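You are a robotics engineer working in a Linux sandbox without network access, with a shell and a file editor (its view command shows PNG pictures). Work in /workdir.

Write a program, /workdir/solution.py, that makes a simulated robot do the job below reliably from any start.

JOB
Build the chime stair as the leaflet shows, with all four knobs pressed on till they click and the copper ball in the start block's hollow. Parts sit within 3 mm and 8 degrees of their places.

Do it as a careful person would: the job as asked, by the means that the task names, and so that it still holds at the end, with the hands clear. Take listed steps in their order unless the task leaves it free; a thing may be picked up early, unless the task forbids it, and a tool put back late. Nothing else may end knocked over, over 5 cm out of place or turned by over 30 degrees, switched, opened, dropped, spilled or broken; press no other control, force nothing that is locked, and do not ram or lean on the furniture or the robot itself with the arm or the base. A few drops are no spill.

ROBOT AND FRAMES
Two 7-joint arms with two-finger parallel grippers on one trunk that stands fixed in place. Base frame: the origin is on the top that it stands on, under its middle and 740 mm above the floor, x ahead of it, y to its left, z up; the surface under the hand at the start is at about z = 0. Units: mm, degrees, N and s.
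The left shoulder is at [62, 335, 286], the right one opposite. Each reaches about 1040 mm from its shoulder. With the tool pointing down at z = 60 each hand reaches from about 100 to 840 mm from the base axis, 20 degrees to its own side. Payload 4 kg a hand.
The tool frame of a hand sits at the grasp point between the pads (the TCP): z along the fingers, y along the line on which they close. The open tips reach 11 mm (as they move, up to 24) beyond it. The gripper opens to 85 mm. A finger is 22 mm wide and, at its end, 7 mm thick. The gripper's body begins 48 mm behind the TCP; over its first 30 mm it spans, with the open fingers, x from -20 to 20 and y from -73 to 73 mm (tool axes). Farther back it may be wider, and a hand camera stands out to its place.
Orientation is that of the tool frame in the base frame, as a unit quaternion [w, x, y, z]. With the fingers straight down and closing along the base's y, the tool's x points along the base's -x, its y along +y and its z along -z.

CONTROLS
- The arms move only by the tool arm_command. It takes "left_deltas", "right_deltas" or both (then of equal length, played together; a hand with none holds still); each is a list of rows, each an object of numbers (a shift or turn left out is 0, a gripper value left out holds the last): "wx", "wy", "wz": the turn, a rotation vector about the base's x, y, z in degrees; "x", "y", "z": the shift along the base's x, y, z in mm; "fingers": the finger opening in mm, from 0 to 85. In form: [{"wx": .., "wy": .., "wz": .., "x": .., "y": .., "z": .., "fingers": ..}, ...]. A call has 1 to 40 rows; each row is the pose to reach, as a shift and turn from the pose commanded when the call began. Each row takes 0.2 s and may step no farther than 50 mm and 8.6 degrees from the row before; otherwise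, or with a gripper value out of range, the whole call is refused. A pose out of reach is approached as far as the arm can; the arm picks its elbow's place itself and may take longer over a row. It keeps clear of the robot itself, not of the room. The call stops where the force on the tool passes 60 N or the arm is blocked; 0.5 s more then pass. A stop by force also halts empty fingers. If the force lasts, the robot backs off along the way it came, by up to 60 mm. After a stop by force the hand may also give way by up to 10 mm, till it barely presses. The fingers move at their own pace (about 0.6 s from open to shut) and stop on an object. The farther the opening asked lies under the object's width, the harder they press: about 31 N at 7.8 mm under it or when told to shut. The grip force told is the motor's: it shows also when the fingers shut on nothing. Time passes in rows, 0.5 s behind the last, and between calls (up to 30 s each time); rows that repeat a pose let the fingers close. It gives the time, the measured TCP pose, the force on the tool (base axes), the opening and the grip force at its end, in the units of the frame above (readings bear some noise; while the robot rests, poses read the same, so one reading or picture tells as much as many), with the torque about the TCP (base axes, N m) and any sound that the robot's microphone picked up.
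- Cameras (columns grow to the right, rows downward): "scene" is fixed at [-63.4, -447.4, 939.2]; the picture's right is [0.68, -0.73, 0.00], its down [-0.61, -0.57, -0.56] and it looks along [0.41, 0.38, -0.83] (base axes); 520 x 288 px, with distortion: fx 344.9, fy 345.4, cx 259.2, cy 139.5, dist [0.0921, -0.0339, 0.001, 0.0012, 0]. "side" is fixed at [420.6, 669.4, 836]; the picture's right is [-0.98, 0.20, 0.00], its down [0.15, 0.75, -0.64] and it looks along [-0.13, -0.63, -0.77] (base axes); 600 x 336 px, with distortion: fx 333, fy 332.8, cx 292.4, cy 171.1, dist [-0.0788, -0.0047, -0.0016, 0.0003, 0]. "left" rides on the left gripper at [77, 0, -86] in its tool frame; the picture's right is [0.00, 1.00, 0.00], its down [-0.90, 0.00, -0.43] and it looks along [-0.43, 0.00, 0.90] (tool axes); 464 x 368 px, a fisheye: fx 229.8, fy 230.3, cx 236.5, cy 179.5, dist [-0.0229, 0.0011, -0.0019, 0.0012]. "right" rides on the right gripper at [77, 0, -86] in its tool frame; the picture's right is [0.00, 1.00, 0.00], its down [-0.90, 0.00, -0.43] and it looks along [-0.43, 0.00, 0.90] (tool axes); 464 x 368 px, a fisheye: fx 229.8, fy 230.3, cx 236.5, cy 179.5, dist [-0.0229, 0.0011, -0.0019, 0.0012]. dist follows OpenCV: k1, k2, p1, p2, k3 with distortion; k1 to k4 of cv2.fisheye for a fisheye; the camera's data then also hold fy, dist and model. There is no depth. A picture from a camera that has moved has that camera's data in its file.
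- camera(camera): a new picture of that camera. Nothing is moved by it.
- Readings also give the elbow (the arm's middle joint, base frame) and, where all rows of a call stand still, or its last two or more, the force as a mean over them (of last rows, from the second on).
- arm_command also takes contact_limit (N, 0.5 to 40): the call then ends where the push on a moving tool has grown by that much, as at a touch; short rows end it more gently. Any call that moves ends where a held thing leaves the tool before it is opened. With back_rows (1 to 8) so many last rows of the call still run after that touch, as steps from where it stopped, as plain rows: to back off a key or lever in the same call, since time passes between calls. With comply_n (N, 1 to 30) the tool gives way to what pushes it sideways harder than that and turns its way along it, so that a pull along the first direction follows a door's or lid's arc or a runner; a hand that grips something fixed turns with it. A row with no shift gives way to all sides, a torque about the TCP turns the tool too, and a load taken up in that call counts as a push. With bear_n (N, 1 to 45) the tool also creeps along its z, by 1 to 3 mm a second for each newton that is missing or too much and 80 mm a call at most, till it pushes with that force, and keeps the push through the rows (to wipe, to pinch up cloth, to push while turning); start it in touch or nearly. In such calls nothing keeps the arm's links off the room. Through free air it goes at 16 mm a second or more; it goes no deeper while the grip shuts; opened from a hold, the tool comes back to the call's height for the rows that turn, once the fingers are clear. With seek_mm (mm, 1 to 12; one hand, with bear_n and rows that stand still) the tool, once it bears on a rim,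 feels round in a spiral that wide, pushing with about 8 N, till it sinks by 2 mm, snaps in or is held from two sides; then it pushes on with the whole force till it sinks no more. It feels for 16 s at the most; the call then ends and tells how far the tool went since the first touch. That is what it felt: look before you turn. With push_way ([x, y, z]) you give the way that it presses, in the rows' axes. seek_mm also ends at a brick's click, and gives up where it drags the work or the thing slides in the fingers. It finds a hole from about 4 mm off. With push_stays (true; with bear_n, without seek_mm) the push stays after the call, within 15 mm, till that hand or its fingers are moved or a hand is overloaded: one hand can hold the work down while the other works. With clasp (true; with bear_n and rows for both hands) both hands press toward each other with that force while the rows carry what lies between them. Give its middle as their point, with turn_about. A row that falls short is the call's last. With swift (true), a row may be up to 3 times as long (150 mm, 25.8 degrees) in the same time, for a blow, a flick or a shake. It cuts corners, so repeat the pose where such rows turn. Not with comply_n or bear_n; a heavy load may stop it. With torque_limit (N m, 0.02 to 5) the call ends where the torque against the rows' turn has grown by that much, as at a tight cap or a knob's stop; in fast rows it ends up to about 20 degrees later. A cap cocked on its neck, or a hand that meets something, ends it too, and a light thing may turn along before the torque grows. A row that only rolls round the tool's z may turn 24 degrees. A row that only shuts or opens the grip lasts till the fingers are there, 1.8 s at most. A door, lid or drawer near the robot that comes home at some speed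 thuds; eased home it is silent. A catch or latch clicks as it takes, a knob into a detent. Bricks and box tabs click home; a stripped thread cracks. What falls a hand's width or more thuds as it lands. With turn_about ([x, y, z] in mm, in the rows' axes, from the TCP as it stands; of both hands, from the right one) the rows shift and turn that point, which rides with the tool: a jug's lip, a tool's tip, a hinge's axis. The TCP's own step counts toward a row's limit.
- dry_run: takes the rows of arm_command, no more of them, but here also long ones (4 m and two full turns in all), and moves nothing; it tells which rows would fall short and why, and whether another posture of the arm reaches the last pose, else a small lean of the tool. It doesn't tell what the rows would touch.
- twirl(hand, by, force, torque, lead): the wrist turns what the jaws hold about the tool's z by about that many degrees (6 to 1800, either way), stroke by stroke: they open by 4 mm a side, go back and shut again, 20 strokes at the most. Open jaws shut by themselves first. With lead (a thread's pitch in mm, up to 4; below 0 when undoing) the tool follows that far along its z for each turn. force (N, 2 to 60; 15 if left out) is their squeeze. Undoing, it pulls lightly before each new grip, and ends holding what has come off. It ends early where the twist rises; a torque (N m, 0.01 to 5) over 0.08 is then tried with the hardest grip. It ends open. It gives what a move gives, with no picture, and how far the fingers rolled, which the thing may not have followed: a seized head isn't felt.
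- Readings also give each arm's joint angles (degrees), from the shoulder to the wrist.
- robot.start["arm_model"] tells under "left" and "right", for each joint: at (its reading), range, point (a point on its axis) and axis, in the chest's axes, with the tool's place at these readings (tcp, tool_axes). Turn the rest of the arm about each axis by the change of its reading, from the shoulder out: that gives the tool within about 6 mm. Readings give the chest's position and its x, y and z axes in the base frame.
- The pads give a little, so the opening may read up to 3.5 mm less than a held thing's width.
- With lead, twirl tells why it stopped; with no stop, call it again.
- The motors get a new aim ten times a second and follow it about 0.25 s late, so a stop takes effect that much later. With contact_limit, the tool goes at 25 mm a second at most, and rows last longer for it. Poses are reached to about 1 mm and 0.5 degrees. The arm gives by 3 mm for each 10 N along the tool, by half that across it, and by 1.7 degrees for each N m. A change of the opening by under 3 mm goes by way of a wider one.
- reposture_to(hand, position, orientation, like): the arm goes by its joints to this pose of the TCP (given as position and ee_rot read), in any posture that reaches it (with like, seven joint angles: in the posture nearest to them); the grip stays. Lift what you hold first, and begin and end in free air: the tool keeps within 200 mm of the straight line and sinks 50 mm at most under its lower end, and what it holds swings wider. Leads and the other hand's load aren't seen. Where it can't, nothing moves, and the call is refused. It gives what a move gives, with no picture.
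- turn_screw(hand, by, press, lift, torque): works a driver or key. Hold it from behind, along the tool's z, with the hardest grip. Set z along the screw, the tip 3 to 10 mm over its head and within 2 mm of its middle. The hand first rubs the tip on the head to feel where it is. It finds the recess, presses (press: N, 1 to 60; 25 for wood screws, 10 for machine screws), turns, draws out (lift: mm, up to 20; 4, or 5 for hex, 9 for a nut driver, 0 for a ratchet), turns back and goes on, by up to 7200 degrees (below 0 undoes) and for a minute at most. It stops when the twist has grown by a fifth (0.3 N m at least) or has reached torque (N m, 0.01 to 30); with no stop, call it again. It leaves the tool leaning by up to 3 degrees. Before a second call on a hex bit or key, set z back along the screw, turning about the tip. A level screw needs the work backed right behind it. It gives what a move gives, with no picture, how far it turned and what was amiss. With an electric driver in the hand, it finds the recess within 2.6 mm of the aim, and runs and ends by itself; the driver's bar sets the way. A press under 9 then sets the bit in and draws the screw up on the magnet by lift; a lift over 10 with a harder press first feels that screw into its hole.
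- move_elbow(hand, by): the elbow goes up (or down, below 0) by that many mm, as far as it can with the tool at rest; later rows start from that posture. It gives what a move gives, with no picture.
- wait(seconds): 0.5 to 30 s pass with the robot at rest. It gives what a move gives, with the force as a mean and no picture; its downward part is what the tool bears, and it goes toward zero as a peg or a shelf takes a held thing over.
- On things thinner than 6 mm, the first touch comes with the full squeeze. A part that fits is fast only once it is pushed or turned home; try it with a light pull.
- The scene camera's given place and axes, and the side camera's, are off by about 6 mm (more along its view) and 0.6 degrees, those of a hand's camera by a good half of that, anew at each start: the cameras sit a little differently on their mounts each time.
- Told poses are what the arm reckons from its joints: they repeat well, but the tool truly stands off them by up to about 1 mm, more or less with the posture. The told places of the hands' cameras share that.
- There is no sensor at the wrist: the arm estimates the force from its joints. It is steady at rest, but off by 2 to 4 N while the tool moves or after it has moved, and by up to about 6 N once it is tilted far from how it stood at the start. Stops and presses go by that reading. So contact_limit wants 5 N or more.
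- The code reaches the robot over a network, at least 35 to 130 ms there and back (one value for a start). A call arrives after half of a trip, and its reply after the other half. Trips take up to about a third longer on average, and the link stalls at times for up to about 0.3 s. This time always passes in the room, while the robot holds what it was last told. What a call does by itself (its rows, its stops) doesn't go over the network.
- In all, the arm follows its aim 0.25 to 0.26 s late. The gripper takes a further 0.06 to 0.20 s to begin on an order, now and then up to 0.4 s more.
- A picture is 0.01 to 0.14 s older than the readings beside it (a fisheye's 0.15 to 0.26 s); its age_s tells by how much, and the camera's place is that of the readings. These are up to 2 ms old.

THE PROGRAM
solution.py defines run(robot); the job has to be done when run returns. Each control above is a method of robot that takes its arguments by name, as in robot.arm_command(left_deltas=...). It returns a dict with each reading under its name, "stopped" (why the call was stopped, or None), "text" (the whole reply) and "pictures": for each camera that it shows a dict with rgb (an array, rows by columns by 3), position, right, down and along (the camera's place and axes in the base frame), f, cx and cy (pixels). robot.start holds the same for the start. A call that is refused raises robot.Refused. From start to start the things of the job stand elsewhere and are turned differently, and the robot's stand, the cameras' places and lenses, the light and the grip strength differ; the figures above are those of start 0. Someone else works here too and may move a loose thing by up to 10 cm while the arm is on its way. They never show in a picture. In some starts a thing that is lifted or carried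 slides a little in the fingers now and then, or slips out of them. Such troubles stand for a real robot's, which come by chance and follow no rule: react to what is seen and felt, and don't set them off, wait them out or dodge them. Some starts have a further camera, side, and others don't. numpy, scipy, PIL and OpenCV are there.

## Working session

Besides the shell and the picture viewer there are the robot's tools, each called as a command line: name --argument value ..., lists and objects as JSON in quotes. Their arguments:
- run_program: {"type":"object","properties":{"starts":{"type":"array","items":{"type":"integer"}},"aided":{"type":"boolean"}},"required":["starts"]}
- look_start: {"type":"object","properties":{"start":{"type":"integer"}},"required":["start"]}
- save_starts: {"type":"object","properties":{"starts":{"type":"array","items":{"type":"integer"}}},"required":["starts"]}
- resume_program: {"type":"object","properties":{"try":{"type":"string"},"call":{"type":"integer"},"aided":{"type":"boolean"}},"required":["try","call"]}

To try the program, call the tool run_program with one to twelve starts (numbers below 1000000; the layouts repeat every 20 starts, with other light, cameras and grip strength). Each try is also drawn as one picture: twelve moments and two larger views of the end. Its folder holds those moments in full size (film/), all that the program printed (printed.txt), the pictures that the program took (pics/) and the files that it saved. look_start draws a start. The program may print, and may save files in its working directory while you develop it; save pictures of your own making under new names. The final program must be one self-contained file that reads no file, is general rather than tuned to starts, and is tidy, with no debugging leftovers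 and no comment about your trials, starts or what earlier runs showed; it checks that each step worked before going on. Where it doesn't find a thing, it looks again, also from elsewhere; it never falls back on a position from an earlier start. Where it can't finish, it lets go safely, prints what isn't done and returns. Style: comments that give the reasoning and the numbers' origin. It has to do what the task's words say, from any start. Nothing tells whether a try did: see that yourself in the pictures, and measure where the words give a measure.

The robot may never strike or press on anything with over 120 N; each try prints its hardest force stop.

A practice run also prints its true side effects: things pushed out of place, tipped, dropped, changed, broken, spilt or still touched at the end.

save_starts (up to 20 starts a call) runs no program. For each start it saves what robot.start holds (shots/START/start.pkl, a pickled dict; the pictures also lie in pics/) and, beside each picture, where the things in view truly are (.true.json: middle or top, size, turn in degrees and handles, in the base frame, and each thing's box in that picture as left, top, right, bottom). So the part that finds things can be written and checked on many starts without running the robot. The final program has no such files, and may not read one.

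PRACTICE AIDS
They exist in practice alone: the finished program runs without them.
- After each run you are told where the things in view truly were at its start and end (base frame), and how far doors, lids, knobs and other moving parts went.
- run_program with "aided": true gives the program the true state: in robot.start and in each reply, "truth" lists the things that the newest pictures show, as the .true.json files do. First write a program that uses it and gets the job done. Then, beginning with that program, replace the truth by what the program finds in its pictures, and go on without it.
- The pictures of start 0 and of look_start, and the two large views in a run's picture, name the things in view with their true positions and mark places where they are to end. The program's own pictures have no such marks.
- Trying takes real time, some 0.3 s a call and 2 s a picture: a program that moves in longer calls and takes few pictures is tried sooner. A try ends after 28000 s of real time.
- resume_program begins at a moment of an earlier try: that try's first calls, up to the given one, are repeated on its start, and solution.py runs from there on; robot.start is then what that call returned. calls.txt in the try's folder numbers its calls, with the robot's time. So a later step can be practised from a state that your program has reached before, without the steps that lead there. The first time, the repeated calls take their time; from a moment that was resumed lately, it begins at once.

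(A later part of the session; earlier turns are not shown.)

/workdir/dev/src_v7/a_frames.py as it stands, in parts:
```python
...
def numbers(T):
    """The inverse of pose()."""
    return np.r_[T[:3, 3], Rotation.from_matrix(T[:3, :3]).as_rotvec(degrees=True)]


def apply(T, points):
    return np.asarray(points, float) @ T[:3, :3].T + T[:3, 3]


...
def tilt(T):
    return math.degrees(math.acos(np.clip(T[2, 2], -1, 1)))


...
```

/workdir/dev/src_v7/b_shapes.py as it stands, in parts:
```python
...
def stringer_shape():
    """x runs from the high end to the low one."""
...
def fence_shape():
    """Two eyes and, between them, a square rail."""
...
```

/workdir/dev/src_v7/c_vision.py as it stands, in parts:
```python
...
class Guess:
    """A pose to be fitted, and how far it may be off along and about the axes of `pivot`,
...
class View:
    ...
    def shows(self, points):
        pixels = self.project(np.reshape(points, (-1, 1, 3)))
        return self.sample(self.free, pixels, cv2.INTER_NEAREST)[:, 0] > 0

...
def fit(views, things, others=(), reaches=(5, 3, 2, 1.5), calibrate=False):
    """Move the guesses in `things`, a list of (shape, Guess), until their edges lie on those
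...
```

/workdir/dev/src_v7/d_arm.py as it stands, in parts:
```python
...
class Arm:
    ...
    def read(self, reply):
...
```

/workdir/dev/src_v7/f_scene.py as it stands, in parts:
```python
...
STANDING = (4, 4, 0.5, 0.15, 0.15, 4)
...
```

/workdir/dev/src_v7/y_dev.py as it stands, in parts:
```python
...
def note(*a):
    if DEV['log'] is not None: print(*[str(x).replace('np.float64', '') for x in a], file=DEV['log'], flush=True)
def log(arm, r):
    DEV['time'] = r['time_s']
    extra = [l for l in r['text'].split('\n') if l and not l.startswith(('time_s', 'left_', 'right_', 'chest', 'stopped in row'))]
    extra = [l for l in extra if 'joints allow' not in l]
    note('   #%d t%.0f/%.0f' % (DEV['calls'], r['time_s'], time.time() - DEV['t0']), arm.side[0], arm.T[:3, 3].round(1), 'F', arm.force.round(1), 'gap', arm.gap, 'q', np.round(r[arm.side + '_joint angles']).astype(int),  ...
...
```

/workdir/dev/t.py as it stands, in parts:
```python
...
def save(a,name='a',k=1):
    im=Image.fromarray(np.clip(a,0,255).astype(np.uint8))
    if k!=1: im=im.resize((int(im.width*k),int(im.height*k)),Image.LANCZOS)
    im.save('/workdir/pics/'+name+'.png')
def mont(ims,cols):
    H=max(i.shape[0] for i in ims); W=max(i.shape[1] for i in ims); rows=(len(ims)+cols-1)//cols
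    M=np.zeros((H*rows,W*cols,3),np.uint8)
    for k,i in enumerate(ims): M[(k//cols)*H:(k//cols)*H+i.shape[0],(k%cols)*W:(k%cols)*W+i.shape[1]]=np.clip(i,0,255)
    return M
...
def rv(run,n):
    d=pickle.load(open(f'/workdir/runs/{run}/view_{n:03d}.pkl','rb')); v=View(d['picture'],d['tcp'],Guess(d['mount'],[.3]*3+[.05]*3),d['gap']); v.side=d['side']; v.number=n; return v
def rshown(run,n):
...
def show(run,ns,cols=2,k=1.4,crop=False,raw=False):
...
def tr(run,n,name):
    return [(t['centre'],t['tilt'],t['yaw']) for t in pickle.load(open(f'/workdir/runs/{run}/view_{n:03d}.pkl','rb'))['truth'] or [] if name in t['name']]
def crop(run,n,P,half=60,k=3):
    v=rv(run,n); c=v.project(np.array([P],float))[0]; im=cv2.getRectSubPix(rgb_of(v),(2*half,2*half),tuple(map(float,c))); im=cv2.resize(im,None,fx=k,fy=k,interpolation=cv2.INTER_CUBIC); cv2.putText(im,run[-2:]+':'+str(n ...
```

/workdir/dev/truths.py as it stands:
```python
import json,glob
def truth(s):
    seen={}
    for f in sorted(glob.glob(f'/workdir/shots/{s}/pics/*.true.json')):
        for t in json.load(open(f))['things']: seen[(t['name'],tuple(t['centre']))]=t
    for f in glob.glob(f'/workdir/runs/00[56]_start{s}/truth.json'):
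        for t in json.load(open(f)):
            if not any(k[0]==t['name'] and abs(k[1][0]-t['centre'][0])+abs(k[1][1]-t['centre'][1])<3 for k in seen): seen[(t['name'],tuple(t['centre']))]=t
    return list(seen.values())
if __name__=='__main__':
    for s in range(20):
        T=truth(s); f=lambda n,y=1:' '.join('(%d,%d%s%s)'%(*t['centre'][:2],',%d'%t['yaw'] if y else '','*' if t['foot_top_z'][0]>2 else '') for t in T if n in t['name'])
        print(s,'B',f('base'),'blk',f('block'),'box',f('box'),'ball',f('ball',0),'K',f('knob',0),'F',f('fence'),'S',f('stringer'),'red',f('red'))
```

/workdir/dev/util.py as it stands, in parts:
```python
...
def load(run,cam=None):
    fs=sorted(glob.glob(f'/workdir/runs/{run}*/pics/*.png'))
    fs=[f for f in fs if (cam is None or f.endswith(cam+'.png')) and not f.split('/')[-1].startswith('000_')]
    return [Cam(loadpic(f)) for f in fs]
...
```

```bash
cd /workdir && export OMP_NUM_THREADS=1 OPENBLAS_NUM_THREADS=1 && for r in 015_start65 015_start66 014_start52 014_start55 014_start54; do echo == $r; grep -A1 "^spot knob\|^spot fence\|^spot start" runs/$r/log.txt | grep find | head -4 | cut -c1-260; done; cat > /tmp/v.py <<'E'
exec(open('/workdir/dev/t.py').read())
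ims=[]
for run,P in (('015_start65',(263,-559,6)),('015_start66',(343,-366,6)),('014_start52',(163,-287,6)),('014_start52',(608,-253,6)),('014_start55',(166,-250,6)),('014_start55',(365,-476,6))):
    best=None
    for n in range(1,12):
        try: v=rv(run,n)
        except Exception: continue
        if v.shows(np.array([P],float))[0]:
            d=norm(v.eye-P)
            if best is None or d<best[0]: best=(d,n)
    ims.append(crop(run,best[1],P,30,4))
save(mont(ims,6))
E
python3 /tmp/v.py
```

```text
== 015_start65
find [((0.76), [377.7, -359.6, 10.7], -90.2), ((0.75), [431.7, -360.2, 10.3], -90.2)] next [(0.49)]
find [((0.72), [612.3, -320.5, 0.5], 159.8)] next [(0.33)]
find [((0.89), [536.1, -332.6, -0.1], -0.1), ((0.86), [263.4, -559.3, -0.4], 0.3), ((0.85), [320.1, -541.5, -0.2], 0.3), ((0.8), [432.1, -263.0, 3.9], 0.3), ((0.78), [377.5, -261.8, 4.2], -0.0), ((0.69), [160.6, -57.0, 0.0], -0.2)] next [(0.49)]
== 015_start66
find [((0.86), [376.3, -359.9, 10.9], -90.1), ((0.83), [430.2, -360.1, 10.5], -90.0), ((0.55), [376.0, -372.4, 10.0], -90.3)] next [(0.4)]
find [((0.7), [141.4, 41.8, 0.8], -108.9)] next [(0.27)]
find [((0.95), [123.7, -241.9, 0.1], -0.2), ((0.95), [341.4, -295.2, 4.1], -0.0), ((0.94), [343.3, -365.8, 4.2], -0.1), ((0.89), [224.3, -494.1, 3.9], 0.1), ((0.74), [430.5, -262.2, 4.2], 0.0), ((0.55), [367.1, 199.6, 4.2], 0.1)] next [(0.46)]
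== 014_start52
find [((0.88), [427.7, -309.9, 9.9], -89.7)] next [(0.42)]
find [((0.74), [427.3, -309.8, 9.8], -89.9)] next [(0.42)]
find [((0.76), [363.4, -390.9, 4.8], -8.6)] next [(0.44)]
find [((0.95), [482.3, -134.7, -0.1], -0.1), ((0.92), [162.8, -287.1, -0.2], -0.1), ((0.89), [246.8, -476.8, -0.1], 0.1), ((0.87), [482.4, -212.0, 4.0], -0.2), ((0.83), [608.2, -252.6, 0.0], 0.3)] next [(0.5)]
== 014_start55
find [((0.87), [427.3, -209.5, 9.7], -89.7)] next [(0.48)]
find [((0.81), [426.6, -209.4, 9.7], -89.9)] next [(0.48)]
find [((0.67), [446.2, 8.0, -0.2], -37.5)] next [(0.42)]
find [((0.94), [190.6, -39.2, -0.3], -0.2), ((0.91), [166.2, -249.9, 0.2], -0.2), ((0.89), [364.7, -475.7, 0.1], -0.0), ((0.85), [303.2, -328.8, 4.0], -0.0), ((0.62), [480.6, -111.5, 4.2], -0.1), ((0.61), [466.1, 330.8, 3.8], -0.0)] next [(0.49)]
== 014_start54
find [((0.7), [427.9, -360.8, 9.8], -89.6), ((0.64), [481.5, -360.0, 10.0], -89.5)] next [(0.47)]
find [] next [(0.48)]
find [((0.74), [312.7, -338.8, 3.7], 0.2), ((0.69), [235.4, -381.1, 3.7], -0.0), ((0.68), [179.2, -360.4, 0.3], 0.0), ((0.64), [480.5, -262.7, 4.3], -0.2), ((0.51), [430.8, -270.0, 4.0], -0.0)] next [(0.5)]
find [((0.67), [176.9, -203.6, -0.0], -37.2)] next [(0.31)]
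```

View /workdir/pics/a.png

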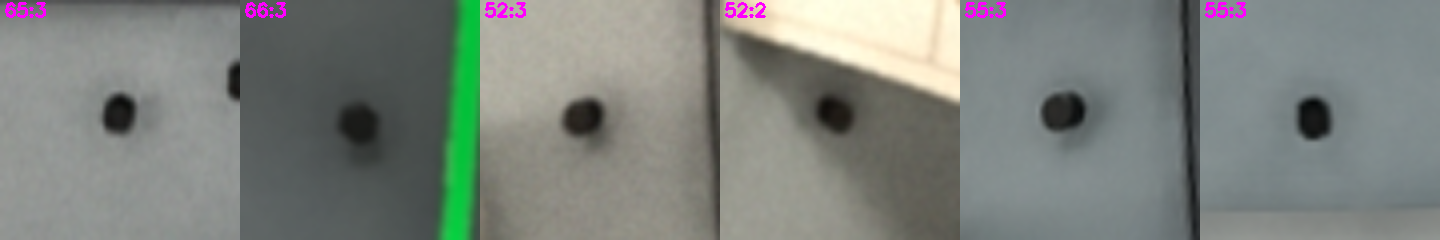

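```bash
cd /workdir && export OMP_NUM_THREADS=1 OPENBLAS_NUM_THREADS=1 && cat > dev/t_models.py <<'E'
exec(open('/workdir/dev/t.py').read())
import re,collections,os
R=collections.defaultdict(list); NEW={'fence':fence_shape(),'stringer':stringer_shape()}
for run in sorted(glob.glob('/workdir/runs/'+sys.argv[1]+'*')):
    n=None; name=None; r=run.split('/')[-1]
    for l in open(run+'/log.txt'):
        if l.startswith('   view'): n=int(l.split()[1])
        if l.startswith('plan'): name=l.split()[1]
        if name in NEW and l.startswith(('sight '+name,'line_up','inspect '+name)) and os.path.exists(f'{run}/shown_{n:03d}.pkl'):
            kind=l.split()[0]; v=rv(r,n); P,O=rshown(r,n); sh,T=P[-1]; others=O+P[:-1]
            if kind=='sight' and tilt(T)>5: continue
            out=[]
            for shape in (sh,NEW[name]):
                g=Guess(T,STANDING if kind=='sight' else (.5,.5,.4,.3,.4,.3) if kind=='line_up' else (1,1,.3,.1,.1,1)); s,=fit([v],[(shape,g)],others,reaches=(6,4,2.5,1.5,1.5)); out.append((s,g.T))
            d=apply(out[1][1],sh.skin)-apply(out[0][1],sh.skin)
            R[name,kind].append((out[0][0],out[1][0],np.abs(d).max(),*numbers(inv(out[0][1])@out[1][1])[:3],r[-2:],n))
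for k,v in R.items():
    a=np.array([x[:6] for x in v]); print(k,len(v),'old',np.percentile(a[:,0],[0,10,50]),'new',np.percentile(a[:,1],[0,10,50]),'shift',np.percentile(a[:,2],[50,90,100]),'mean',a[:,3:6].mean(0),'worst',[(round(x[0],2),round(x[1],2),x[6],x[7]) for x in sorted(v,key=lambda x:x[1])[:4]])
E
(timeout 570 python3 dev/t_models.py 014 > /tmp/s1.txt 2>&1 & timeout 570 python3 dev/t_models.py 013 > /tmp/s2.txt 2>&1; wait); cat /tmp/s1.txt /tmp/s2.txt | sed 's/np.float64//g' | cut -c1-320
```

```text
('stringer', 'sight') 48 old [0.75 0.81 0.84] new [0.75 0.77 0.81] shift [0.02 0.04 0.07] mean [-0.   -0.01 -0.  ] worst [((0.75), (0.75), '51', 16), ((0.81), (0.75), '54', 13), ((0.8), (0.76), '59', 22), ((0.76), (0.76), '51', 17)]
('stringer', 'line_up') 53 old [0.43 0.65 0.8 ] new [0.43 0.61 0.78] shift [0.02 0.04 0.06] mean [-0.    0.   -0.01] worst [((0.43), (0.43), '51', 18), ((0.58), (0.58), '51', 20), ((0.59), (0.59), '51', 14), ((0.61), (0.61), '51', 13)]
('stringer', 'inspect') 24 old [0.7  0.72 0.79] new [0.66 0.71 0.75] shift [0.01 0.02 0.04] mean [-0.  0.  0.] worst [((0.72), (0.66), '58', 20), ((0.7), (0.7), '51', 15), ((0.78), (0.7), '59', 26), ((0.73), (0.71), '57', 20)]
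('fence', 'sight') 36 old [0.58 0.82 0.86] new [0.58 0.82 0.87] shift [0.11 0.17 0.24] mean [ 0.    0.01 -0.04] worst [((0.58), (0.58), '53', 75), ((0.6), (0.6), '53', 74), ((0.73), (0.73), '62', 87), ((0.8), (0.8), '62', 88)]
('fence', 'line_up') 38 old [0.46 0.65 0.8 ] new [0.41 0.64 0.79] shift [0.2  0.42 0.55] mean [0.   0.02 0.01] worst [((0.48), (0.41), '53', 76), ((0.48), (0.43), '53', 77), ((0.46), (0.47), '53', 79), ((0.51), (0.49), '53', 78)]
('fence', 'inspect') 17 old [0.77 0.8  0.83] new [0.8  0.82 0.84] shift [0.09 0.12 0.14] mean [-0.  0. -0.] worst [((0.77), (0.8), '51', 83), ((0.82), (0.82), '62', 97), ((0.82), (0.82), '62', 86), ((0.83), (0.83), '54', 75)]
('stringer', 'sight') 21 old [0.08 0.82 0.88] new [0.08 0.79 0.88] shift [0.01 0.05 0.06] mean [-0.01 -0.01 -0.  ] worst [((0.08), (0.08), '44', 26), ((0.84), (0.78), '44', 12), ((0.82), (0.79), '44', 11), ((0.8), (0.8), '44', 21)]
('stringer', 'line_up') 16 old [0.56 0.58 0.77] new [0.51 0.54 0.75] shift [0.02 0.04 0.05] mean [-0.    0.   -0.01] worst [((0.56), (0.51), '40', 28), ((0.58), (0.54), '40', 19), ((0.58), (0.55), '45', 13), ((0.65), (0.62), '44', 23)]
('stringer', 'inspect') 8 old [0.75 0.75 0.77] new [0.68 0.68 0.73] shift [0.01 0.01 0.02] mean [-0. -0. -0.] worst [((0.75), (0.68), '40', 21), ((0.75), (0.69), '45', 15), ((0.77), (0.71), '40', 30), ((0.76), (0.73), '45', 20)]
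('fence', 'sight') 8 old [0.84 0.84 0.85] new [0.84 0.84 0.85] shift [0.01 0.03 0.05] mean [-0.    0.   -0.01] worst [((0.84), (0.84), '42', 36), ((0.84), (0.84), '42', 46), ((0.85), (0.85), '41', 34), ((0.85), (0.85), '42', 47)]
('fence', 'line_up') 8 old [0.47 0.5  0.78] new [0.47 0.49 0.77] shift [0.01 0.03 0.03] mean [ 0. -0.  0.] worst [((0.47), (0.47), '41', 52), ((0.51), (0.49), '41', 53), ((0.73), (0.73), '42', 58), ((0.76), (0.74), '42', 57)]
('fence', 'inspect') 3 old [0.83 0.83 0.84] new [0.83 0.83 0.84] shift [0.01 0.01 0.01] mean [ 0. -0. -0.] worst [((0.83), (0.83), '42', 59), ((0.84), (0.84), '42', 45), ((0.88), (0.88), '41', 43)]
```

```bash
cd /workdir && cat dev/pl.sh dev/t_drop.py | cut -c1-250; cat dev/key.sh; cat dev/x_fall.py | cut -c1-250
```

```text
# pl.sh SEED ids...: two processes
cd /workdir; export OMP_NUM_THREADS=1 OPENBLAS_NUM_THREADS=1; S=$1; shift; A=""; B=""; i=0
for x in "$@"; do if [ $((i%2)) = 0 ]; then A="$A $x"; else B="$B $x"; fi; i=$((i+1)); done
python3 dev/t_drop.py plan $S $A > /tmp/a.txt 2>&1 & [ -n "$B" ] && python3 dev/t_drop.py plan $S $B > /tmp/b.txt 2>&1 || : > /tmp/b.txt; wait; sort -n /tmp/a.txt /tmp/b.txt | cut -c1-210
# t_drop.py SEED N parts...: drop parts (MuJoCo, my own shapes) at a random point of their route; then plan with perfect execution
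import sys; ARGS=sys.argv[1:]; sys.argv=['x']
exec(open('/workdir/dev/t_plan.py').read().split("if __name__")[0])
import mujoco, os
def geoms(shape,T,extra=''):
    out=''
    for S,h in shape.solids:
        W=T@S; x,y,z,w=Rotation.from_matrix(W[:3,:3]).as_quat()
        out+='<geom type="box" size="%f %f %f" pos="%f %f %f" quat="%f %f %f %f" %s/>'%(*np.maximum(h,.3)/1e3,*W[:3,3]/1e3,w,x,y,z,extra)
    return out
def body_geoms(p):
    if isinstance(p,Ball): return '<geom type="sphere" size=".00635" pos="0 0 .00635" density="8900" condim="6" friction=".6 .0005 .0002"/>'
    if isinstance(p,Knob): return '<geom type="cylinder" size=".0075 .0065" pos="0 0 .0065" condim="6" friction=".6 .0005 .0002"/>'
    if isinstance(p,Fence):
        a,b=apply(RAIL,[(-95,0,0),(95,0,0)])/1e3
        return '<geom type="capsule" size=".004" fromto="%f %f %f %f %f %f"/>'%(*a,*b)+''.join('<geom type="cylinder" size=".007 .007" pos="%f %f %f"/>'%tuple((e+7*Z)/1e3) for e in EYES)
    return geoms(p.shape,np.eye(4))
def fall(sc,p,T,v,rng,spin=1.2):
    x,y,z,w=Rotation.from_matrix(T[:3,:3]).as_quat()
    xml='<mujoco><option timestep="0.0005" cone="elliptic"/><default><geom friction=".6" solref="0.004 %f"/></default><worldbody>'%rng.uniform(.35,1)
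    xml+=''.join(geoms(s,W) for s,W in sc.everything(p))
    xml+='<body pos="%f %f %f" quat="%f %f %f %f"><freejoint/>%s</body></worldbody></mujoco>'%(*T[:3,3]/1e3,w,x,y,z,body_geoms(p))
    m=mujoco.MjModel.from_xml_string(xml); d=mujoco.MjData(m); d.qvel[:3]=v/1e3; d.qvel[3:]=rng.normal(0,1,3)*spin
    for i in range(12):
        mujoco.mj_step(m,d,1000)
        if np.abs(d.qvel[:3]).max()<1e-3 and np.abs(d.qvel[3:]).max()<.05: break
    q=d.qpos; return placed(q[:3]*1e3,Rotation.from_quat([*q[4:7],q[3]]))
def prepared(lay,k):
    b=setup(lay); sc=b.scene
    for p in sc.parts[:k]: p.takes=[(None,None,p.T)]; p.seat=p.target(); p.T=None
    return b
def dropped(lay,k,rng):
    b=prepared(lay,k); sc=b.scene; p=sc.parts[k]
    if p.T is None: p.T=sc.parts[13].takes[0][2]
    if p.T is None: return None
    p.last_seen=p.T; pl=Planner(b,p).plan(); arm=pl.arm; T0=p.T
    arm.T=raised(T0@pl.take.T,16); arm.gap=pl.take.width; p.held=inv(pl.take.T); p.grip=pl.take; p.T=None; arm.load=p; arm.parked=False
    goal=pl.place@pl.take.T if pl.place is not None else raised(sc.base@p.target(),p.lead+20)@pl.put.T
    skin=np.vstack([hand_shape(round(arm.gap)).skin,apply(p.held,p.shape.skin)])
    R=[arm.T]+b.route(arm,goal,skin); Q=[arm.posture(T) for T in R]
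    tr=[arm.links(q)[2] for a,c in zip(Q,Q[1:]) for q in np.linspace(a,c,10,endpoint=False)]
    L=np.cumsum([norm(a[:3,3]-c[:3,3])+1e-6 for a,c in zip(tr,tr[1:])]); i=min(np.searchsorted(L,rng.uniform(0,L[-1])),len(tr)-2)
    T=tr[i]@p.held; v=unit(tr[i+1][:3,3]-tr[i][:3,3])*rng.uniform(0,120); arm.load=None
    T=raised(T,-min(12,max(0,Solids(sc.everything(p)).clearance(apply(T,p.shape.skin),14)-2)))
    return dict(lay=lay,k=k,T0=T0,last=T,T=fall(sc,p,T,v,rng))
def case(c):
    b=prepared(c['lay'],c['k']); p=b.scene.parts[c['k']]; p.takes=[(None,Grip(pose(z=999),0,0,0,0,0),c['T0'])]; p.T=p.last_seen=c['T'] if not isinstance(p,Ball) else pose(*apply(c['T'],6.35*Z)-6.35*Z); p.strayed=p.sure=True
    return b,p
def chain(c):
    b,p=case(c); sc=b.scene; m=apply(p.T,p.shape.middle); flat=min(np.degrees(np.arccos(np.clip(unit(np.array(p.ups))@p.T[2,:3],-1,1))))
    out='%d %s tilt%d off%d (%d,%d,%d) base(%d,%d):'%(c['lay'],p.name,round(tilt(p.T)),flat,*m,*apply(inv(sc.base),m)[:2]); ok=False
    for _ in range(6):
        t=time.time()
        try: pl=Planner(b,p).plan()
        except Trouble as e: out+=' FAIL %s %.0fs'%(e,time.time()-t); break
        tool=p.T@pl.take.T; out+=' | %s%.0f lean%d %.0fs'%(pl.arm.side[0],pl.cost,180-tilt(tool),time.time()-t)
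        if pl.meeting is not None: out+=' MEET'
        if pl.place is None: ok=True; break
        if pl.put is None:
            out+=' DRAG%s'%(pl.place-p.T)[:2,3].round(); pl=pl._replace(place=fall(sc,p,raised(pl.place,1),0*Z,np.random.default_rng(0),0))
            if isinstance(p,Ball): pl=pl._replace(place=pose(*apply(pl.place,6.35*Z)-6.35*Z))
        p.T=p.last_seen=pl.place; out+=' ->tilt%d'%round(tilt(p.T))
    else: out+=' ENDLESS'
    return ok,out
def draw(placed,centre,az,el=50,k=1.6,size=360):
    im=np.full((size,size,3),235,np.uint8); d=-(spoke(az)*math.cos(math.radians(el))+Z*math.sin(math.radians(el))); r=unit(np.cross(d,Z)); u=np.cross(d,r); zb=np.full((size,size),1e9)
    gy,gx=np.mgrid[:size,:size]; O=centre+((gx-size/2)/k)[...,None]*r+((gy-size/2)/k)[...,None]*u
    for (s,T),col in placed:
        S=Solids([(s,T)])
        for c,A,h in zip(*S.near(centre-220,centre+220)):
            if h.max()>400 and h.min()>100: continue
            o=(O-c)@A; w=d@A+1e-9; a,b_=(-h-o)/w,(h-o)/w; en=np.minimum(a,b_); t=en.max(2); hit=(t<np.maximum(a,b_).min(2))&(t<zb)
            if hit.any(): zb[hit]=t[hit]; im[hit]=np.array(col)*(.55+.45*np.abs(A.T@unit(np.array([.3,.5,1])))[en.argmax(2)[hit]])[:,None]
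    return im
def picture(c,az=200,extra=(),**kw):
    b,p=case(c); sc=b.scene
    return draw([(e,(200,200,200)) for e in sc.fixtures[:1]+sc.trays]+[(e,(150,150,230)) for e in sc.around(p)[1:] if not any(e[0] is t[0] for t in sc.trays)]+[((sc.stair(),sc.base),(230,190,130)),((p.shape,p.T),(255,60,60))]+list(extra),apply(p.T,p.
if __name__=='__main__' and ARGS and ARGS[0]=='make':
    seed,n=int(ARGS[1]),int(ARGS[2]); rng=np.random.default_rng(seed); C=[]
    for it in range(n):
        for k in range(17):
            try: c=dropped(int(rng.integers(20)),k,rng)
            except Trouble as e: print('skip',k,e); continue
            if c: C.append(c)
        pickle.dump(C,open(f'/workdir/dev/falls{seed}.pkl','wb')); print(it,len(C),flush=True)
if __name__=='__main__' and ARGS and ARGS[0]=='plan':
    C=pickle.load(open(f'/workdir/dev/falls{ARGS[1]}.pkl','rb')); ids=[int(a) for a in ARGS[2:]] or range(len(C))
    for i in ids:
        ok,out=chain(C[i]); print(i,out,flush=True)
# key.sh RUN PART [lines] [width]: key lines of one part's section
awk -v k="$2" '/^=====/{on=($2==k)} on' /workdir/runs/$1/log.txt | grep "TROUBLE\|DROP\|^plan\|^locate\|^sight\|^glimpses\|=====\|GAVE\|^in hand\|^line_up\|^descended\|^felt\|^inspect\|   view\|STOP\|^stair else\|Trace" | sed 's/(10, 10, 10, 6, 6, 6)/ANY/; s/(4, 4, 0.5, 0.15, 0.15, 4)/STD/; s/array//g; s/  */ /g; s/\[ /[/g; s/ \]/]/g; s/q \[[^]]*\]//; s/the force on the tool changed by as much as was asked/LIMIT/' | awk '/^ view/{printf "v%s ",$2; next} {print}' | cut -c1-${4:-170} | head -${3:-60}
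# deliberate drops at a random point of the ordinary route, then the normal recovery; some with a forced drag first
def fall_test(b):
    s = b.scene; b.survey(); seed = int(abs(s.base[0, 3]) * 1000) % 99991; rng = np.random.default_rng(seed)
    todo = set(rng.choice(17, CONFIG.get('drops', 6), replace=False).tolist()); forced = set(); note('TO DROP', sorted(todo))
    plain, plan = Builder.build_in, Planner.plan
    def build_in(b, arm):
        part = arm.load; k = s.parts.index(part)
        if k not in todo or part.strayed: return plain(b, arm)
        todo.remove(k); goal = raised(s.base @ part.target(), part.lead + 20) @ inv(part.held)
        R = b.route(arm, goal, np.vstack([hand_shape(round(arm.gap)).skin, apply(part.held, part.shape.skin)]))[:-1]
        L = np.cumsum([0] + [apart(a, c) for a, c in zip(R, R[1:])]); at = rng.uniform(0.05, 1) * L[-1]; i = np.searchsorted(L, at)
        arm.move(R[0])
        for T in R[1:i]: arm.swing(T)
        a, c = arm.posture(R[i - 1]), arm.posture(R[i]); arm.swing(arm.links(a + (c - a) * (at - L[i - 1]) / (L[i] - L[i - 1]))[2])
        part.last_seen, part.strayed, arm.load = arm.T @ part.held, True, None; note('DROP', k, numbers(part.last_seen))
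        way = unit(R[i][:3, 3] - R[i - 1][:3, 3]) * [1, 1, 0]
        arm.command([np.r_[way * 4 * j + j * Z, 0, 0, 0] for j in (1, 2, 3)], fingers=min(85, part.grip.width + 10))
        if rng.random() < CONFIG.get('drag', .25): forced.add(k)
        raise Trouble('dropped on purpose')
    def forced_plan(P):
        k = s.parts.index(P.part)
        if k in forced and P.part.T[2, 3] < 40:
            forced.remove(k); best = P.drag()
            if best.arm: return best
        return plan(P)
    Builder.build_in, Planner.plan = build_in, forced_plan
    for k, part in enumerate(s.parts):
        checkpoint(b, part)
        try: b.install(part)
        except Hopeless as t:
            note('GAVE UP', k, t)
            if k in (0, 1, 8, 9, 11, 12): break
            part.seat = part.target() if part.T is None else None; part.sure = True
Builder.build = fall_test
```

```bash
cd /workdir && export OMP_NUM_THREADS=1 OPENBLAS_NUM_THREADS=1 && sed -i 's|return .<geom type="capsule" size=".004" fromto=|return '"'"'<geom type="box" size=".004 .004" fromto=|' dev/t_drop.py && python3 - <<'E'
import pickle,numpy
for s in (1,2):
    C=pickle.load(open(f'/workdir/dev/falls{s}.pkl','rb')); print(s,len(C),' '.join(str(i) for i,c in enumerate(C) if c['k'] in (11,12)))
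E
grep -n "=====\|TROUBLE\|DROP\|GAVE" runs/015_start67/log.txt | cut -c1-150 | tail -32
```

```text
1 17 11 12
2 204 11 12 28 29 45 46 62 63 79 80 96 97 113 114 130 131 147 148 164 165 181 182 198 199
269:===== 2 purple bar call 116 t 254.1
305:DROP 2 [ 283.51  212.99   47.73   -0.54   -0.96 -121.72]
308:TROUBLE purple bar dropped on purpose
407:===== 3 blue bar call 178 t 365.9
478:===== 4 green bar call 211 t 417.9
558:===== 5 yellow bar call 248 t 475.4
631:===== 6 orange bar call 282 t 528.1
706:===== 7 red bar call 317 t 578.2
734:DROP 7 [316.57 212.68  40.53  -0.62  -0.47 -96.15]
737:TROUBLE red bar dropped on purpose
825:===== 8 start block call 370 t 667.8
885:===== 9 end box call 398 t 708.4
1013:===== 10 ball call 459 t 806.5
1087:===== 11 fence call 494 t 862.2
1164:===== 12 fence call 530 t 917.3
1190:TROUBLE fence it slipped out of the fingers
1288:===== 13 knob call 586 t 1027.2
1318:DROP 13 [456.26 -70.08 140.72   0.11  -0.21 162.24]
1321:TROUBLE knob dropped on purpose
1355:TROUBLE knob the fingers have no room
1367:TROUBLE knob it lies otherwise than it seemed
1368:TROUBLE knob no way to take it was found
1379:TROUBLE knob no way to take it was found
1388:TROUBLE knob no way to take it was found
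1415:TROUBLE knob the fingers have no room
1518:===== 14 knob call 681 t 1395.5
1556:DROP 14 [ 423.13 -185.25  118.34   -0.      0.23  155.17]
1559:TROUBLE knob dropped on purpose
1642:===== 15 knob call 737 t 1492.7
1682:DROP 15 [ 214.72 -163.76   30.49    0.02   -0.46  106.29]
1685:TROUBLE knob dropped on purpose
1769:===== 16 knob call 794 t 1607.2
```

```bash
cd /workdir && export OMP_NUM_THREADS=1 OPENBLAS_NUM_THREADS=1 && cat > /tmp/v.py <<'E'
exec(open('/workdir/dev/t.py').read())
import os
run='015_start67'; last=None
for n in range(55,130):
    f=f'/workdir/runs/{run}/view_{n:03d}.pkl'
    if not os.path.exists(f): break
    t=tr(run,n,'red')
    if t and t!=last: print(n,t); last=t
E
python3 /tmp/v.py; bash dev/key.sh 015_start67 13 70 200
```

```text
55 [([305.0, 225.0, 16.0], 0, -90.0)]
56 [([319.0, 210.0, 16.0], 0, -97.0)]
60 [([412.0, -29.0, 114.0], 0, 177.0)]
61 [([412.0, -30.0, 100.0], 0, 177.0)]
62 [([412.0, -30.0, 85.0], 0, 177.0)]
108 [([414.0, -30.0, 90.0], 7, 172.0)]
112 [([414.0, -30.0, 91.0], 15, 171.0)]
128 [([414.0, -30.0, 91.0], 16, 171.0)]
===== 13 knob call 586 t 1027.2
plan knob right 0.1 [0. 0. 25.8 180. -0.43 -0.] (7.5, 0, 0) None
v94 sight knob 0.8 [0.14 -0.05 -0.02 0. 0.01 0.02] [452.17 -166.08 0.02 -0. 0.01 0.29]
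v95 sight knob 0.8 [0.1 -0.25 -0.1 0. 0.01 -0.1] [452.26 -166.33 -0.08 0. 0.01 0.19]
DROP 13 [456.26 -70.08 140.72 0.11 -0.21 162.24]
TROUBLE knob dropped on purpose
v96 glimpses [((0.62), ([463., -83., 86.])), ((0.55), ([469., -84., 90.])), ((0.51), ([459., -73., 49.])), ((0.48), ([460., -73., 50.])), ((0.43), ([447., -20., 121.]))]
v97 locate knob 0.67 [456.1 -69.78 27.79] 1 ANY
plan knob right 24.9 [-11.45 -13.88 27.72 -62.74 133.06 19.78] (7.5, 4, -35) [347.47 -137.53 0. -0. 0. 30.]
v98 locate knob 0.9 [455.94 -69.98 27.89] 1 STD
sight knob 1.0 [-0.15 0.03 0.03 -0. -0.01 0.] [455.89 -69.93 21.4 0.65 0.15 49.51]
v99 locate knob 0.8 [455.78 -69.91 27.88] 5 ANY
sight knob 1.0 [-0.38 -0.26 -0.16 -4.48 4.24 -0.17] [455.84 -70.38 21.23 -5.37 2.18 49.33]
TROUBLE knob the fingers have no room
plan knob right 35.5 [-11.04 -13.53 26.46 -58.9 124.13 24.4] (7.5, 0, -45) [347.47 -137.53 0. -0. 0. 30.]
v100 locate knob 0.85 [455.6 -68.86 26.97] 1 ANY
sight knob 1.0 [2.37 2.46 -1.67 4.7 -6.68 -0.27] [455.52 -67.16 19.24 1.91 -2.07 49.14]
TROUBLE knob it lies otherwise than it seemed
TROUBLE knob no way to take it was found
v101 locate knob 0.64 [455.44 -68.22 26.23] 4 ANY
sight knob 1.0 [-0.37 -0.45 0.51 0.71 -1.34 -0.01] [455.61 -67.76 19.72 3.15 -3.02 49.12]
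TROUBLE knob no way to take it was found
v102 locate knob 0.57 [455.34 -69.28 26.43] 4 STD
sight knob 1.0 [-0.87 -0.69 0.54 -0.03 -0. 0.] [455.55 -68.9 20.17 3.12 -3.03 49.12]
TROUBLE knob no way to take it was found
v103 locate knob 0.68 [456.45 -69.64 31.48] 8 ANY
sight knob 1.0 [-0.67 -1.66 6.24 -3.77 13.48 -0.45] [456.22 -70.92 26.3 -6.18 8. 48.63]
plan knob right 24.7 [-11.21 -14.07 27.72 -63.88 132.61 20.14] (7.5, 4, -35) [347.47 -137.53 0. -0. 0. 30.]
v104 locate knob 0.76 [455.67 -70.07 28.14] 1 ANY
sight knob 1.0 [3.94 5.4 -10.16 2.04 -6.91 -0.12] [453.91 -66. 15.43 -1.33 2.37 48.59]
v105 locate knob 0.78 [455.7 -69.95 27.95] 4 ANY
sight knob 1.0 [-2.33 -4.43 5.86 -4.56 0.02 -0.] [455.85 -70.46 21.41 -5.62 0.45 48.66]
TROUBLE knob the fingers have no room
plan knob right 52.4 [-10.89 -13.65 26.46 -59.62 123.85 24.7] (7.5, 0, -45) [347.47 -137.53 0. -0. 0. 30.]
v106 locate knob 0.86 [455.73 -69.91 27.9] 5 ANY
sight knob 1.0 [-0.07 0.07 0.06 1.71 0.72 0.01] [455.76 -70.45 21.46 -4.32 1.85 48.61]
v107 locate knob 0.81 [455.85 -69.79 27.78] 5 STD
sight knob 1.0 [0.25 0.11 -0.21 -0.01 -0.02 0.] [455.84 -70.21 21.23 -4.32 1.83 48.61]
plan knob right 0.1 [-0. 0. 25.8 173.87 46.59 0.] (7.5, 0, 0) None
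v108 locate knob 0.85 [346.76 -137.35 6.48] 0 STD
sight knob 1.0 [-0.27 0.07 -0.04 -0.01 0.01 -0.] [346.76 -137.35 -0.04 -0.01 0.01 30.]
v109 locate knob 0.93 [346.94 -137.52 6.38] 0 STD
sight knob 1.0 [0.03 -0.26 -0.19 0.01 0.01 0.] [346.92 -137.56 -0.22 -0.01 0.01 30.]
v110 line_up 0.34 load [0.03 -0.14 -0.07 -0. 0. 0.] off [1.18 -0.07 27.17 0.17 0.02 -0.4]
v111 line_up 0.52 load [-0.04 -0.07 -0.04 -0. 0. 0.] off [0.39 0.5 13.37 0.08 0.06 0.07]
descended [0.29 0.02 -0.43 0.1 0.08 0.2]
```

```bash
cd /workdir && timeout 570 bash dev/pl.sh 2 11 12 28 29 45 46 62 63 79 80 96 97 113 114 130 131 147 148 164 165 181 182 198 199
```

```text
11 1 fence tilt0 off16 (316,-152,39) base(145,-6): | r2 lean0 1s
12 19 fence tilt0 off16 (479,-409,55) base(297,144): | r1 lean0 1s
28 5 fence tilt63 off27 (362,-354,13) base(299,92): | r7 lean0 12s DRAG[-38.  14.] ->tilt90 | r9 lean0 1s MEET
29 3 fence tilt90 off0 (301,-71,6) base(-66,98): | r11 lean0 2s MEET
45 14 fence tilt90 off3 (365,-205,13) base(-80,177): | r8 lean1 2s MEET
46 0 fence tilt90 off0 (529,-165,7) base(175,189): | r9 lean0 1s MEET
62 12 fence tilt145 off76 (327,49,75) base(-1,-22): | l29 lean20 2s MEET
63 10 fence tilt90 off0 (470,-95,11) base(282,160): | l7 lean0 2s MEET
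79 1 fence tilt90 off1 (380,-254,12) base(246,58): | r8 lean0 3s MEET
80 6 fence tilt163 off86 (440,-105,8) base(57,87): | l4 lean0 32s DRAG[20. 35.] ->tilt164 | l17 lean0 3s MEET
96 11 fence tilt60 off30 (349,174,82) base(-19,16): | l8 lean0 12s DRAG[-130. -109.] ->tilt90 | r7 lean0 2s MEET
97 17 fence tilt90 off5 (372,-270,20) base(-87,125): | r8 lean1 2s MEET
113 10 fence tilt90 off19 (365,91,43) base(103,42): | l8 lean5 3s MEET
114 19 fence tilt90 off2 (443,-195,11) base(83,104): | r14 lean0 4s MEET
130 17 fence tilt11 off5 (365,-288,21) base(-90,143): | r5 lean4 1s
131 5 fence tilt18 off1 (429,-108,12) base(53,159): | l6 lean3 1s
147 10 fence tilt90 off19 (356,94,43) base(100,33): | l9 lean5 3s MEET
148 15 fence tilt90 off3 (296,-40,12) base(106,-123): | l9 lean0 3s MEET
164 8 fence tilt90 off3 (286,-124,12) base(82,-211): | l9 lean0 2s MEET
165 17 fence tilt21 off10 (382,-264,13) base(-92,115): | r11 lean10 1s MEET
181 0 fence tilt6 off10 (370,-226,29) base(222,26): | r3 lean6 1s
182 12 fence tilt90 off0 (448,-295,10) base(-67,337): | r7 lean0 2s MEET
198 5 fence tilt90 off1 (358,-300,12) base(245,88): | r9 lean0 2s MEET
199 14 fence tilt90 off8 (317,-127,20) base(-34,97): | r7 lean2 2s MEET
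```

```bash
cd /workdir && awk '/view 107/{on=1} /view 108/{on=0} on' runs/015_start67/log.txt | cut -c1-230 | head -50; export OMP_NUM_THREADS=1; cat > /tmp/v.py <<'E'
exec(open('/workdir/dev/t.py').read())
show('015_start67',[106,107,108,112],cols=2,k=1.5,raw=True)
E
python3 /tmp/v.py
```

```text
   view 107
locate knob 0.81 [455.85 -69.79  27.78] 5 (4, 4, 0.5, 0.15, 0.15, 4)
flips [((0.79), (-0.0), 5), ((0.79), (-0.34), 175)]
sight knob 1.0 [ 0.25  0.11 -0.21 -0.01 -0.02  0.  ] [455.84 -70.21  21.23  -4.32   1.83  48.61]
cmd 2 [ 0.08 -0.21 -3.33 -0.31 -0.16  0.19] None {}
   #645 t1331/3685 r [458.9 -85.   70. ] F [-2.  -0.9  0. ] gap 20.9 q [  4  45  -4 108 -56  47 -40]  
cmd 9 [ -0.06  -0.25 -21.03   0.35   0.13   0.13] None {'contact_limit': 10}
   #646 t1333/3692 r [458.7 -85.5  48.4] F [-1.7 -0.6  1.1] gap 20.9 q [  3  48  -5 108 -58  45 -36]  
cmd 2 [0. 0. 0. 0. 0. 0.] 7 {}
   #647 t1334/3695 r [458.7 -85.5  48.5] F [-2.2 -0.7  1.5] gap 14.8 q [  3  48  -5 108 -58  45 -36]  
cmd 5 [ 0.  0. 16.  0.  0.  0.] None {}
   #648 t1336/3699 r [459.1 -85.3  65.1] F [-3.  -0.4 -1. ] gap 14.8 q [  3  46  -4 108 -57  47 -39]  
route 41669 [[459, -85, 169], [413, -107, 169], [345, -155, 137]]
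cmd 6 [  0.    0.  103.8   0.    0.    0. ] None {}
   #649 t1338/3702 r [458.9 -85.6 168.8] F [-1.5  0.9 -1.1] gap 14.8 q [  5  33  -1 105 -49  58 -53]  
swing [ 413. -107.  169.] -88 [ -2.  30.   0. 122. -66.  56. -34.]
   #650 t1340/3704 r [ 413.  -106.5  169. ] F [-0.9  0.  -0.6] gap 14.8 q [ -2  30   0 122 -66  56 -34]  
swing [ 345. -155.  137.] -99 [ -9.  26.   0. 141. -77.  47. -17.]
   #651 t1341/3707 r [ 345.1 -155.4  137.6] F [-1.2 -0.7 -1.4] gap 14.8 q [-10  26   0 141 -77  46 -17]  
cmd 5 [ -0.27   0.44 -91.58   0.13   0.06   0.14] None {}
   #652 t1343/3710 r [ 344.6 -154.5   45.4] F [-0.7 -1.4  0.2] gap 14.8 q [ -9  47   0 143 -98  46  13]  
cmd 2 [ 0.23 -0.46 -3.4  -0.02  0.05 -0.23] None {'contact_limit': 10}
   #653 t1344/3711 r [ 345.3 -155.1   41.9] F [-0.6 -0.4  0. ] gap 14.8 q [ -9  47   0 142 -99  46  14]  
cmd 16 [ -0.47   0.14 -17.9   -0.02  -0.01  -0.08] None {'contact_limit': 7}
   #654 t1347/3717 r [ 344.4 -154.7   25.7] F [-2.  -2.1  4.2] gap 14.8 q [  -9   51    1  142 -102   47   18]  
cmd 2 [0. 0. 0. 0. 0. 0.] 24.8 {}
   #655 t1349/3720 r [ 344.1 -154.8   24.8] F [ 0.7 -1.3  3.7] gap 24.8 q [  -9   52    1  143 -103   48   19]  
cmd 6 [ 0. -0. 55.  0.  0.  0.] None {}
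   #656 t1350/3722 r [ 343.9 -155.3   78.7] F [-0.6 -0.6 -0.6] gap 24.8 q [-10  39   0 143 -92  45   4]  
plan knob right 0.1 [ -0.     0.    25.8  173.87  46.59   0.  ] (7.5, 0, 0) None
route 27716 [[344, -155, 171], [347, -137, 171]]
cmd 5 [ 0.    0.   92.66  0.    0.    0.  ] None {}
   #657 t1359/3742 r [ 344.1 -154.9  171.8] F [-1.  -1.  -1.6] gap 24.8 q [ -9  19   1 140 -70  49 -28]  
cmd 1 [0. 0. 0. 0. 0. 0.] 28 {}
   #658 t1360/3743 r [ 344.2 -154.9  171.8] F [-0.9 -1.4 -1.1] gap 28.1 q [ -9  19   1 140 -70  49 -28]  
swing [ 347. -137.  171.] 60 [ 34.  15.   0. 117.  -0.  48.  26.]
   #659 t1364/3748 r [ 347.3 -137.7  171.7] F [-0.6  0.  -0.1] gap 28.1 q [ 32  16  -1 116   0  48  26]  
   #660 t1365/3749 r [ 347.2 -137.9  171.5] F [-0.8 -0.1  0.1] gap 28.1 q [ 32  16  -1 117   0  48  26]  
```

View /workdir/pics/a.png

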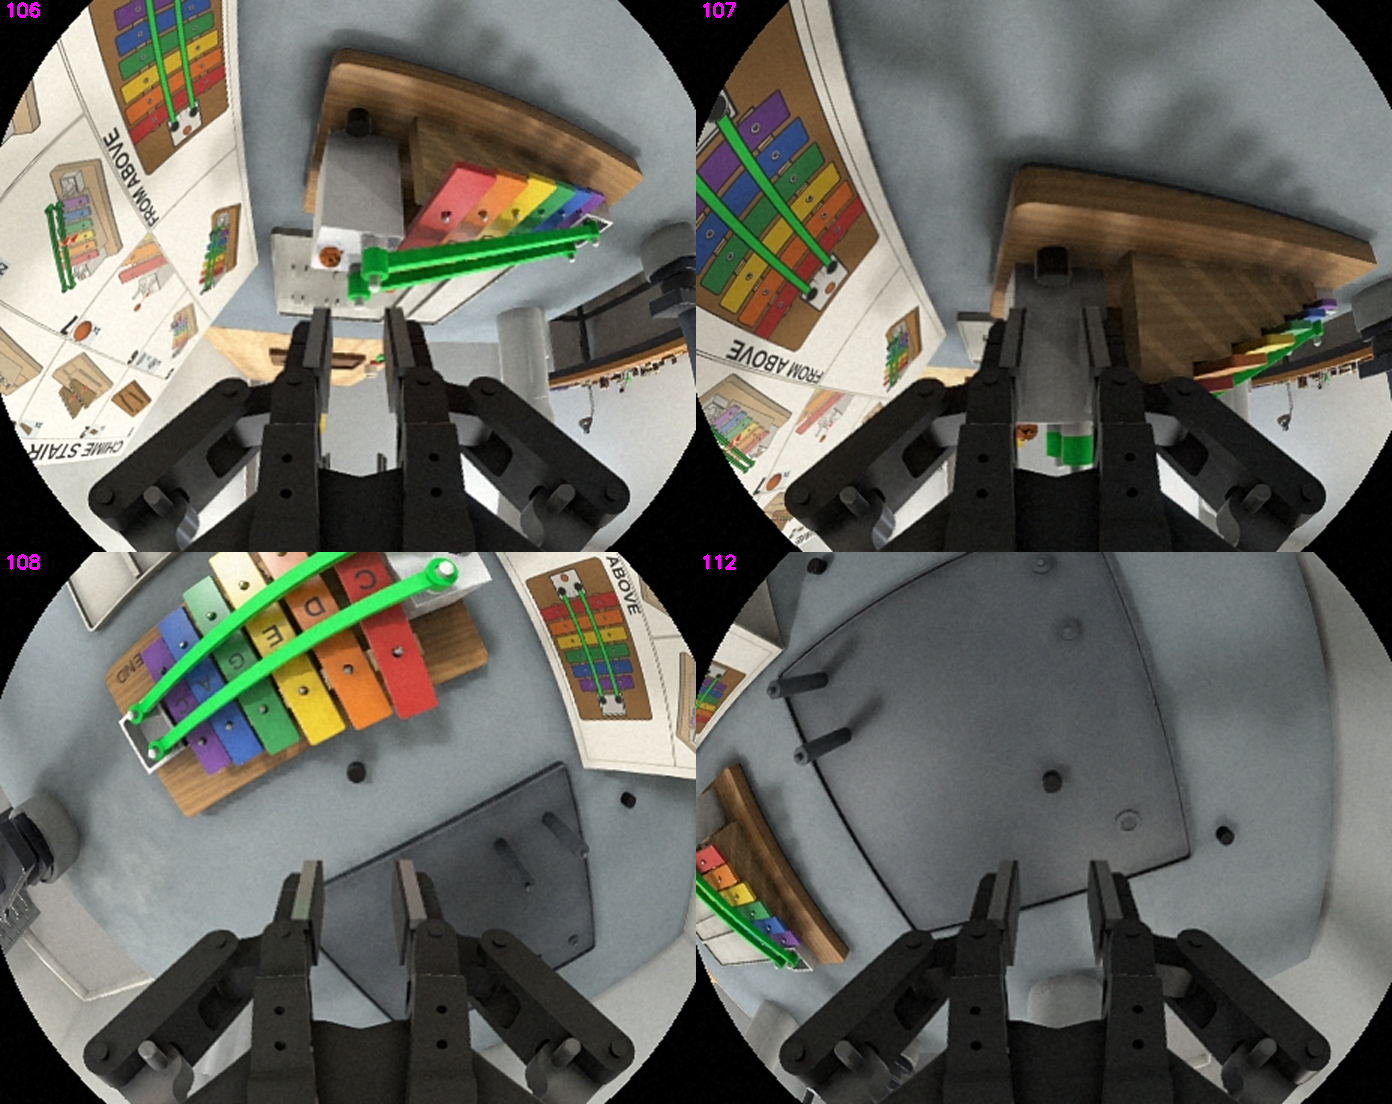

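```bash
cd /workdir && grep "=====\|GAVE" runs/015_start73/log.txt | tail -3; bash dev/key.sh 015_start73 0 45 230 | grep -v "^v.* glimpses"; bash dev/key.sh 015_start73 1 50 230 | grep -v "glimpses"
```

```text
===== 0 stringer call 34 t 85.0
===== 1 stringer call 103 t 287.8
GAVE UP 1 the stringer could not be built in
===== 0 stringer call 34 t 85.0
v11 sight stringer 0.8 [0.21 -0.25 -0.11 -0.06 0.01 0.07] [408.02 315.83 4.23 -0.07 0.01 -86.03]
v12 sight stringer 0.78 [0.62 -0.73 0.24 -0.05 -0.06 0.01] [461.85 319.35 3.57 -0.04 -0.06 -86.07]
plan stringer left 0.8 [-13.5 0. 42.34 180. 0. 0.] (0, 0) None
v13 sight stringer 0.78 [0.07 0.03 -0.21 0.01 0.01 0.07] [408.06 315.77 4.02 -0.06 0.01 -85.95]
v14 sight stringer 0.81 [-0.07 -0.27 0.18 0. 0.05 -0.04] [407.78 315.82 4.21 -0.02 0.04 -86.]
DROP 0 [308.59 157.84 41.76 0.03 0.2 -38.03]
TROUBLE stringer dropped on purpose
v17 locate stringer 0.76 [461.62 319.91 42.92] 0 STD
plan stringer left 13.5 [-13.5 0. 42.34 180. 0. 0.] (0, 0) None
v18 locate stringer 0.82 [461.72 319.68 42.65] 0 STD
sight stringer 1.0 [0.28 0.09 -0.33 0. -0.08 0.07] [461.71 319.65 4.79 -0.02 -0.01 -86.08]
v19 locate stringer 0.89 [461.59 319.59 42.] 0 STD
sight stringer 1.0 [0.05 -0.13 -0.79 -0.01 0.04 0.02] [461.58 319.6 4. 0. 0.02 -86.07]
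v20 line_up 0.89 load [0.25 -0.37 -0.1 0.08 0.13 0.05] off [0.14 0.68 25.75 0.13 0. 0.01]
v21 line_up 0.93 load [0.25 -0.34 -0.09 0.07 0.13 0.04] off [-0.05 0.13 12.45 0.1 0.03 0.02]
descended [-0.19 -0.31 0.35 0.02 0.05 0.02]
v22 inspect stringer 0.76 [-0.37 -0.01 0.19 -0.02 0.06 0.09]
===== 1 stringer call 103 t 287.8
plan stringer left 0.7 [-13.5 0. 42.34 180. 0. 0.] (0, 0) None
v23 sight stringer 0.09
TROUBLE stringer it is not where it was
v25 locate stringer 0.34 [314.43 302.22 65.32] 19 ANY
v26 locate stringer 0.28 [277.64 277.93 10.05] 90 STD
v28 locate stringer 0.34 [308.12 420.14 57.27] 19 STD
v29 locate stringer 0.27 [320.06 453.71 37.78] 0 STD
v31 locate stringer 0.33 [280.21 309.12 13.67] 87 ANY
v33 locate stringer 0.42 [304.24 455.45 82.] 24 ANY
v34 locate stringer 0.27 [559.31 633.92 5.8] 90 STD
v36 locate stringer 0.26 [571.78 634.69 5.91] 90 STD
v38 locate stringer 0.31 [289.52 190.76 58.35] 17 ANY
v40 locate stringer 0.67 [289.42 118.94 10.95] 106 ANY
plan stringer right 13.6 [-2.64 31.59 28.65 72.14 15.25 -12.28] None [201.35 153.7 21.7 106.17 -13.32 -16.55] DRAG [-100. 0.32]
v41 locate stringer 0.68 [289.31 119.05 10.76] 106 STD
sight stringer 1.0 [-0.12 -0.28 -0. 0.01 -0.04 0.05] [301.24 153.5 21.44 106.17 -13.4 -16.54]
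v43 locate stringer 0.58 [194.25 117.96 7.05] 92 ANY
plan stringer right 14.9 [-0.61 30.42 36.93 87.28 12.42 -11.05] None [234.12 154.54 8.38 91.59 -11.17 -12.55] DRAG [30. -0.09]
v44 locate stringer 0.64 [194.06 118.23 7.76] 90 STD
sight stringer 1.0 [-0.37 -1.42 -0.28 -2.02 -0.07 1.04] [203.81 155.05 6.97 89.45 -11.76 -11.93]
 #207 t629/1160 r [193.5 119.8 36.] F [1.2 -1. 2.6] gap 0.0  STOP stopped in row 15 (right hand): LIMIT; the 
v46 locate stringer 0.63 [217.01 116.08 5.24] 92 ANY
plan stringer right 31.5 [-0.71 30.32 37.53 88.59 10.74 -8.8] None [255.18 153.26 5.41 90.63 -8.85 -10.79] DRAG [30. 0.]
v47 locate stringer 0.66 [216.67 116.74 4.59] 90 ANY
sight stringer 1.0 [-0.37 -1.03 -0.5 -1.16 -0.06 0.58] [224.91 153.84 4.39 89.41 -9.21 -10.45]
 #229 t706/1239 r [217.6 117.3 36.] F [0.3 -2.8 1.3] gap 0.0  STOP stopped in row 13 (right hand): LIMIT; the 
v49 locate stringer 0.72 [238.4 115.87 9.29] 90 STD
plan stringer right 10.2 [-0. 30.12 37.97 89.57 9.54 -9.55] None [197.44 163.64 8.79 89.69 -9.55 -9.54] DRAG [-48.88 10.53]
v50 locate stringer 0.75 [238.34 116. 8.91] 90 STD
sight stringer 1.0 [-0.09 -0.41 -0.08 -0.02 -0.09 0.08] [246.24 153.2 8.38 89.66 -9.68 -9.55]
 #250 t783/1326 r [237.2 116. 36.] F [0.2 -1.2 2.] gap 0.0  STOP stopped in row 16 (right hand): LIMIT; the 
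v52 locate stringer 0.31 [240.32 -8.85 70.7] 84 ANY
v54 locate stringer 0.28 [278.12 133.81 6.52] 90 STD
v55 locate stringer 0.32 [298.03 293.41 10.45] 90 STD
v57 locate stringer 0.28 [267.95 288.44 10.23] 90 STD
```

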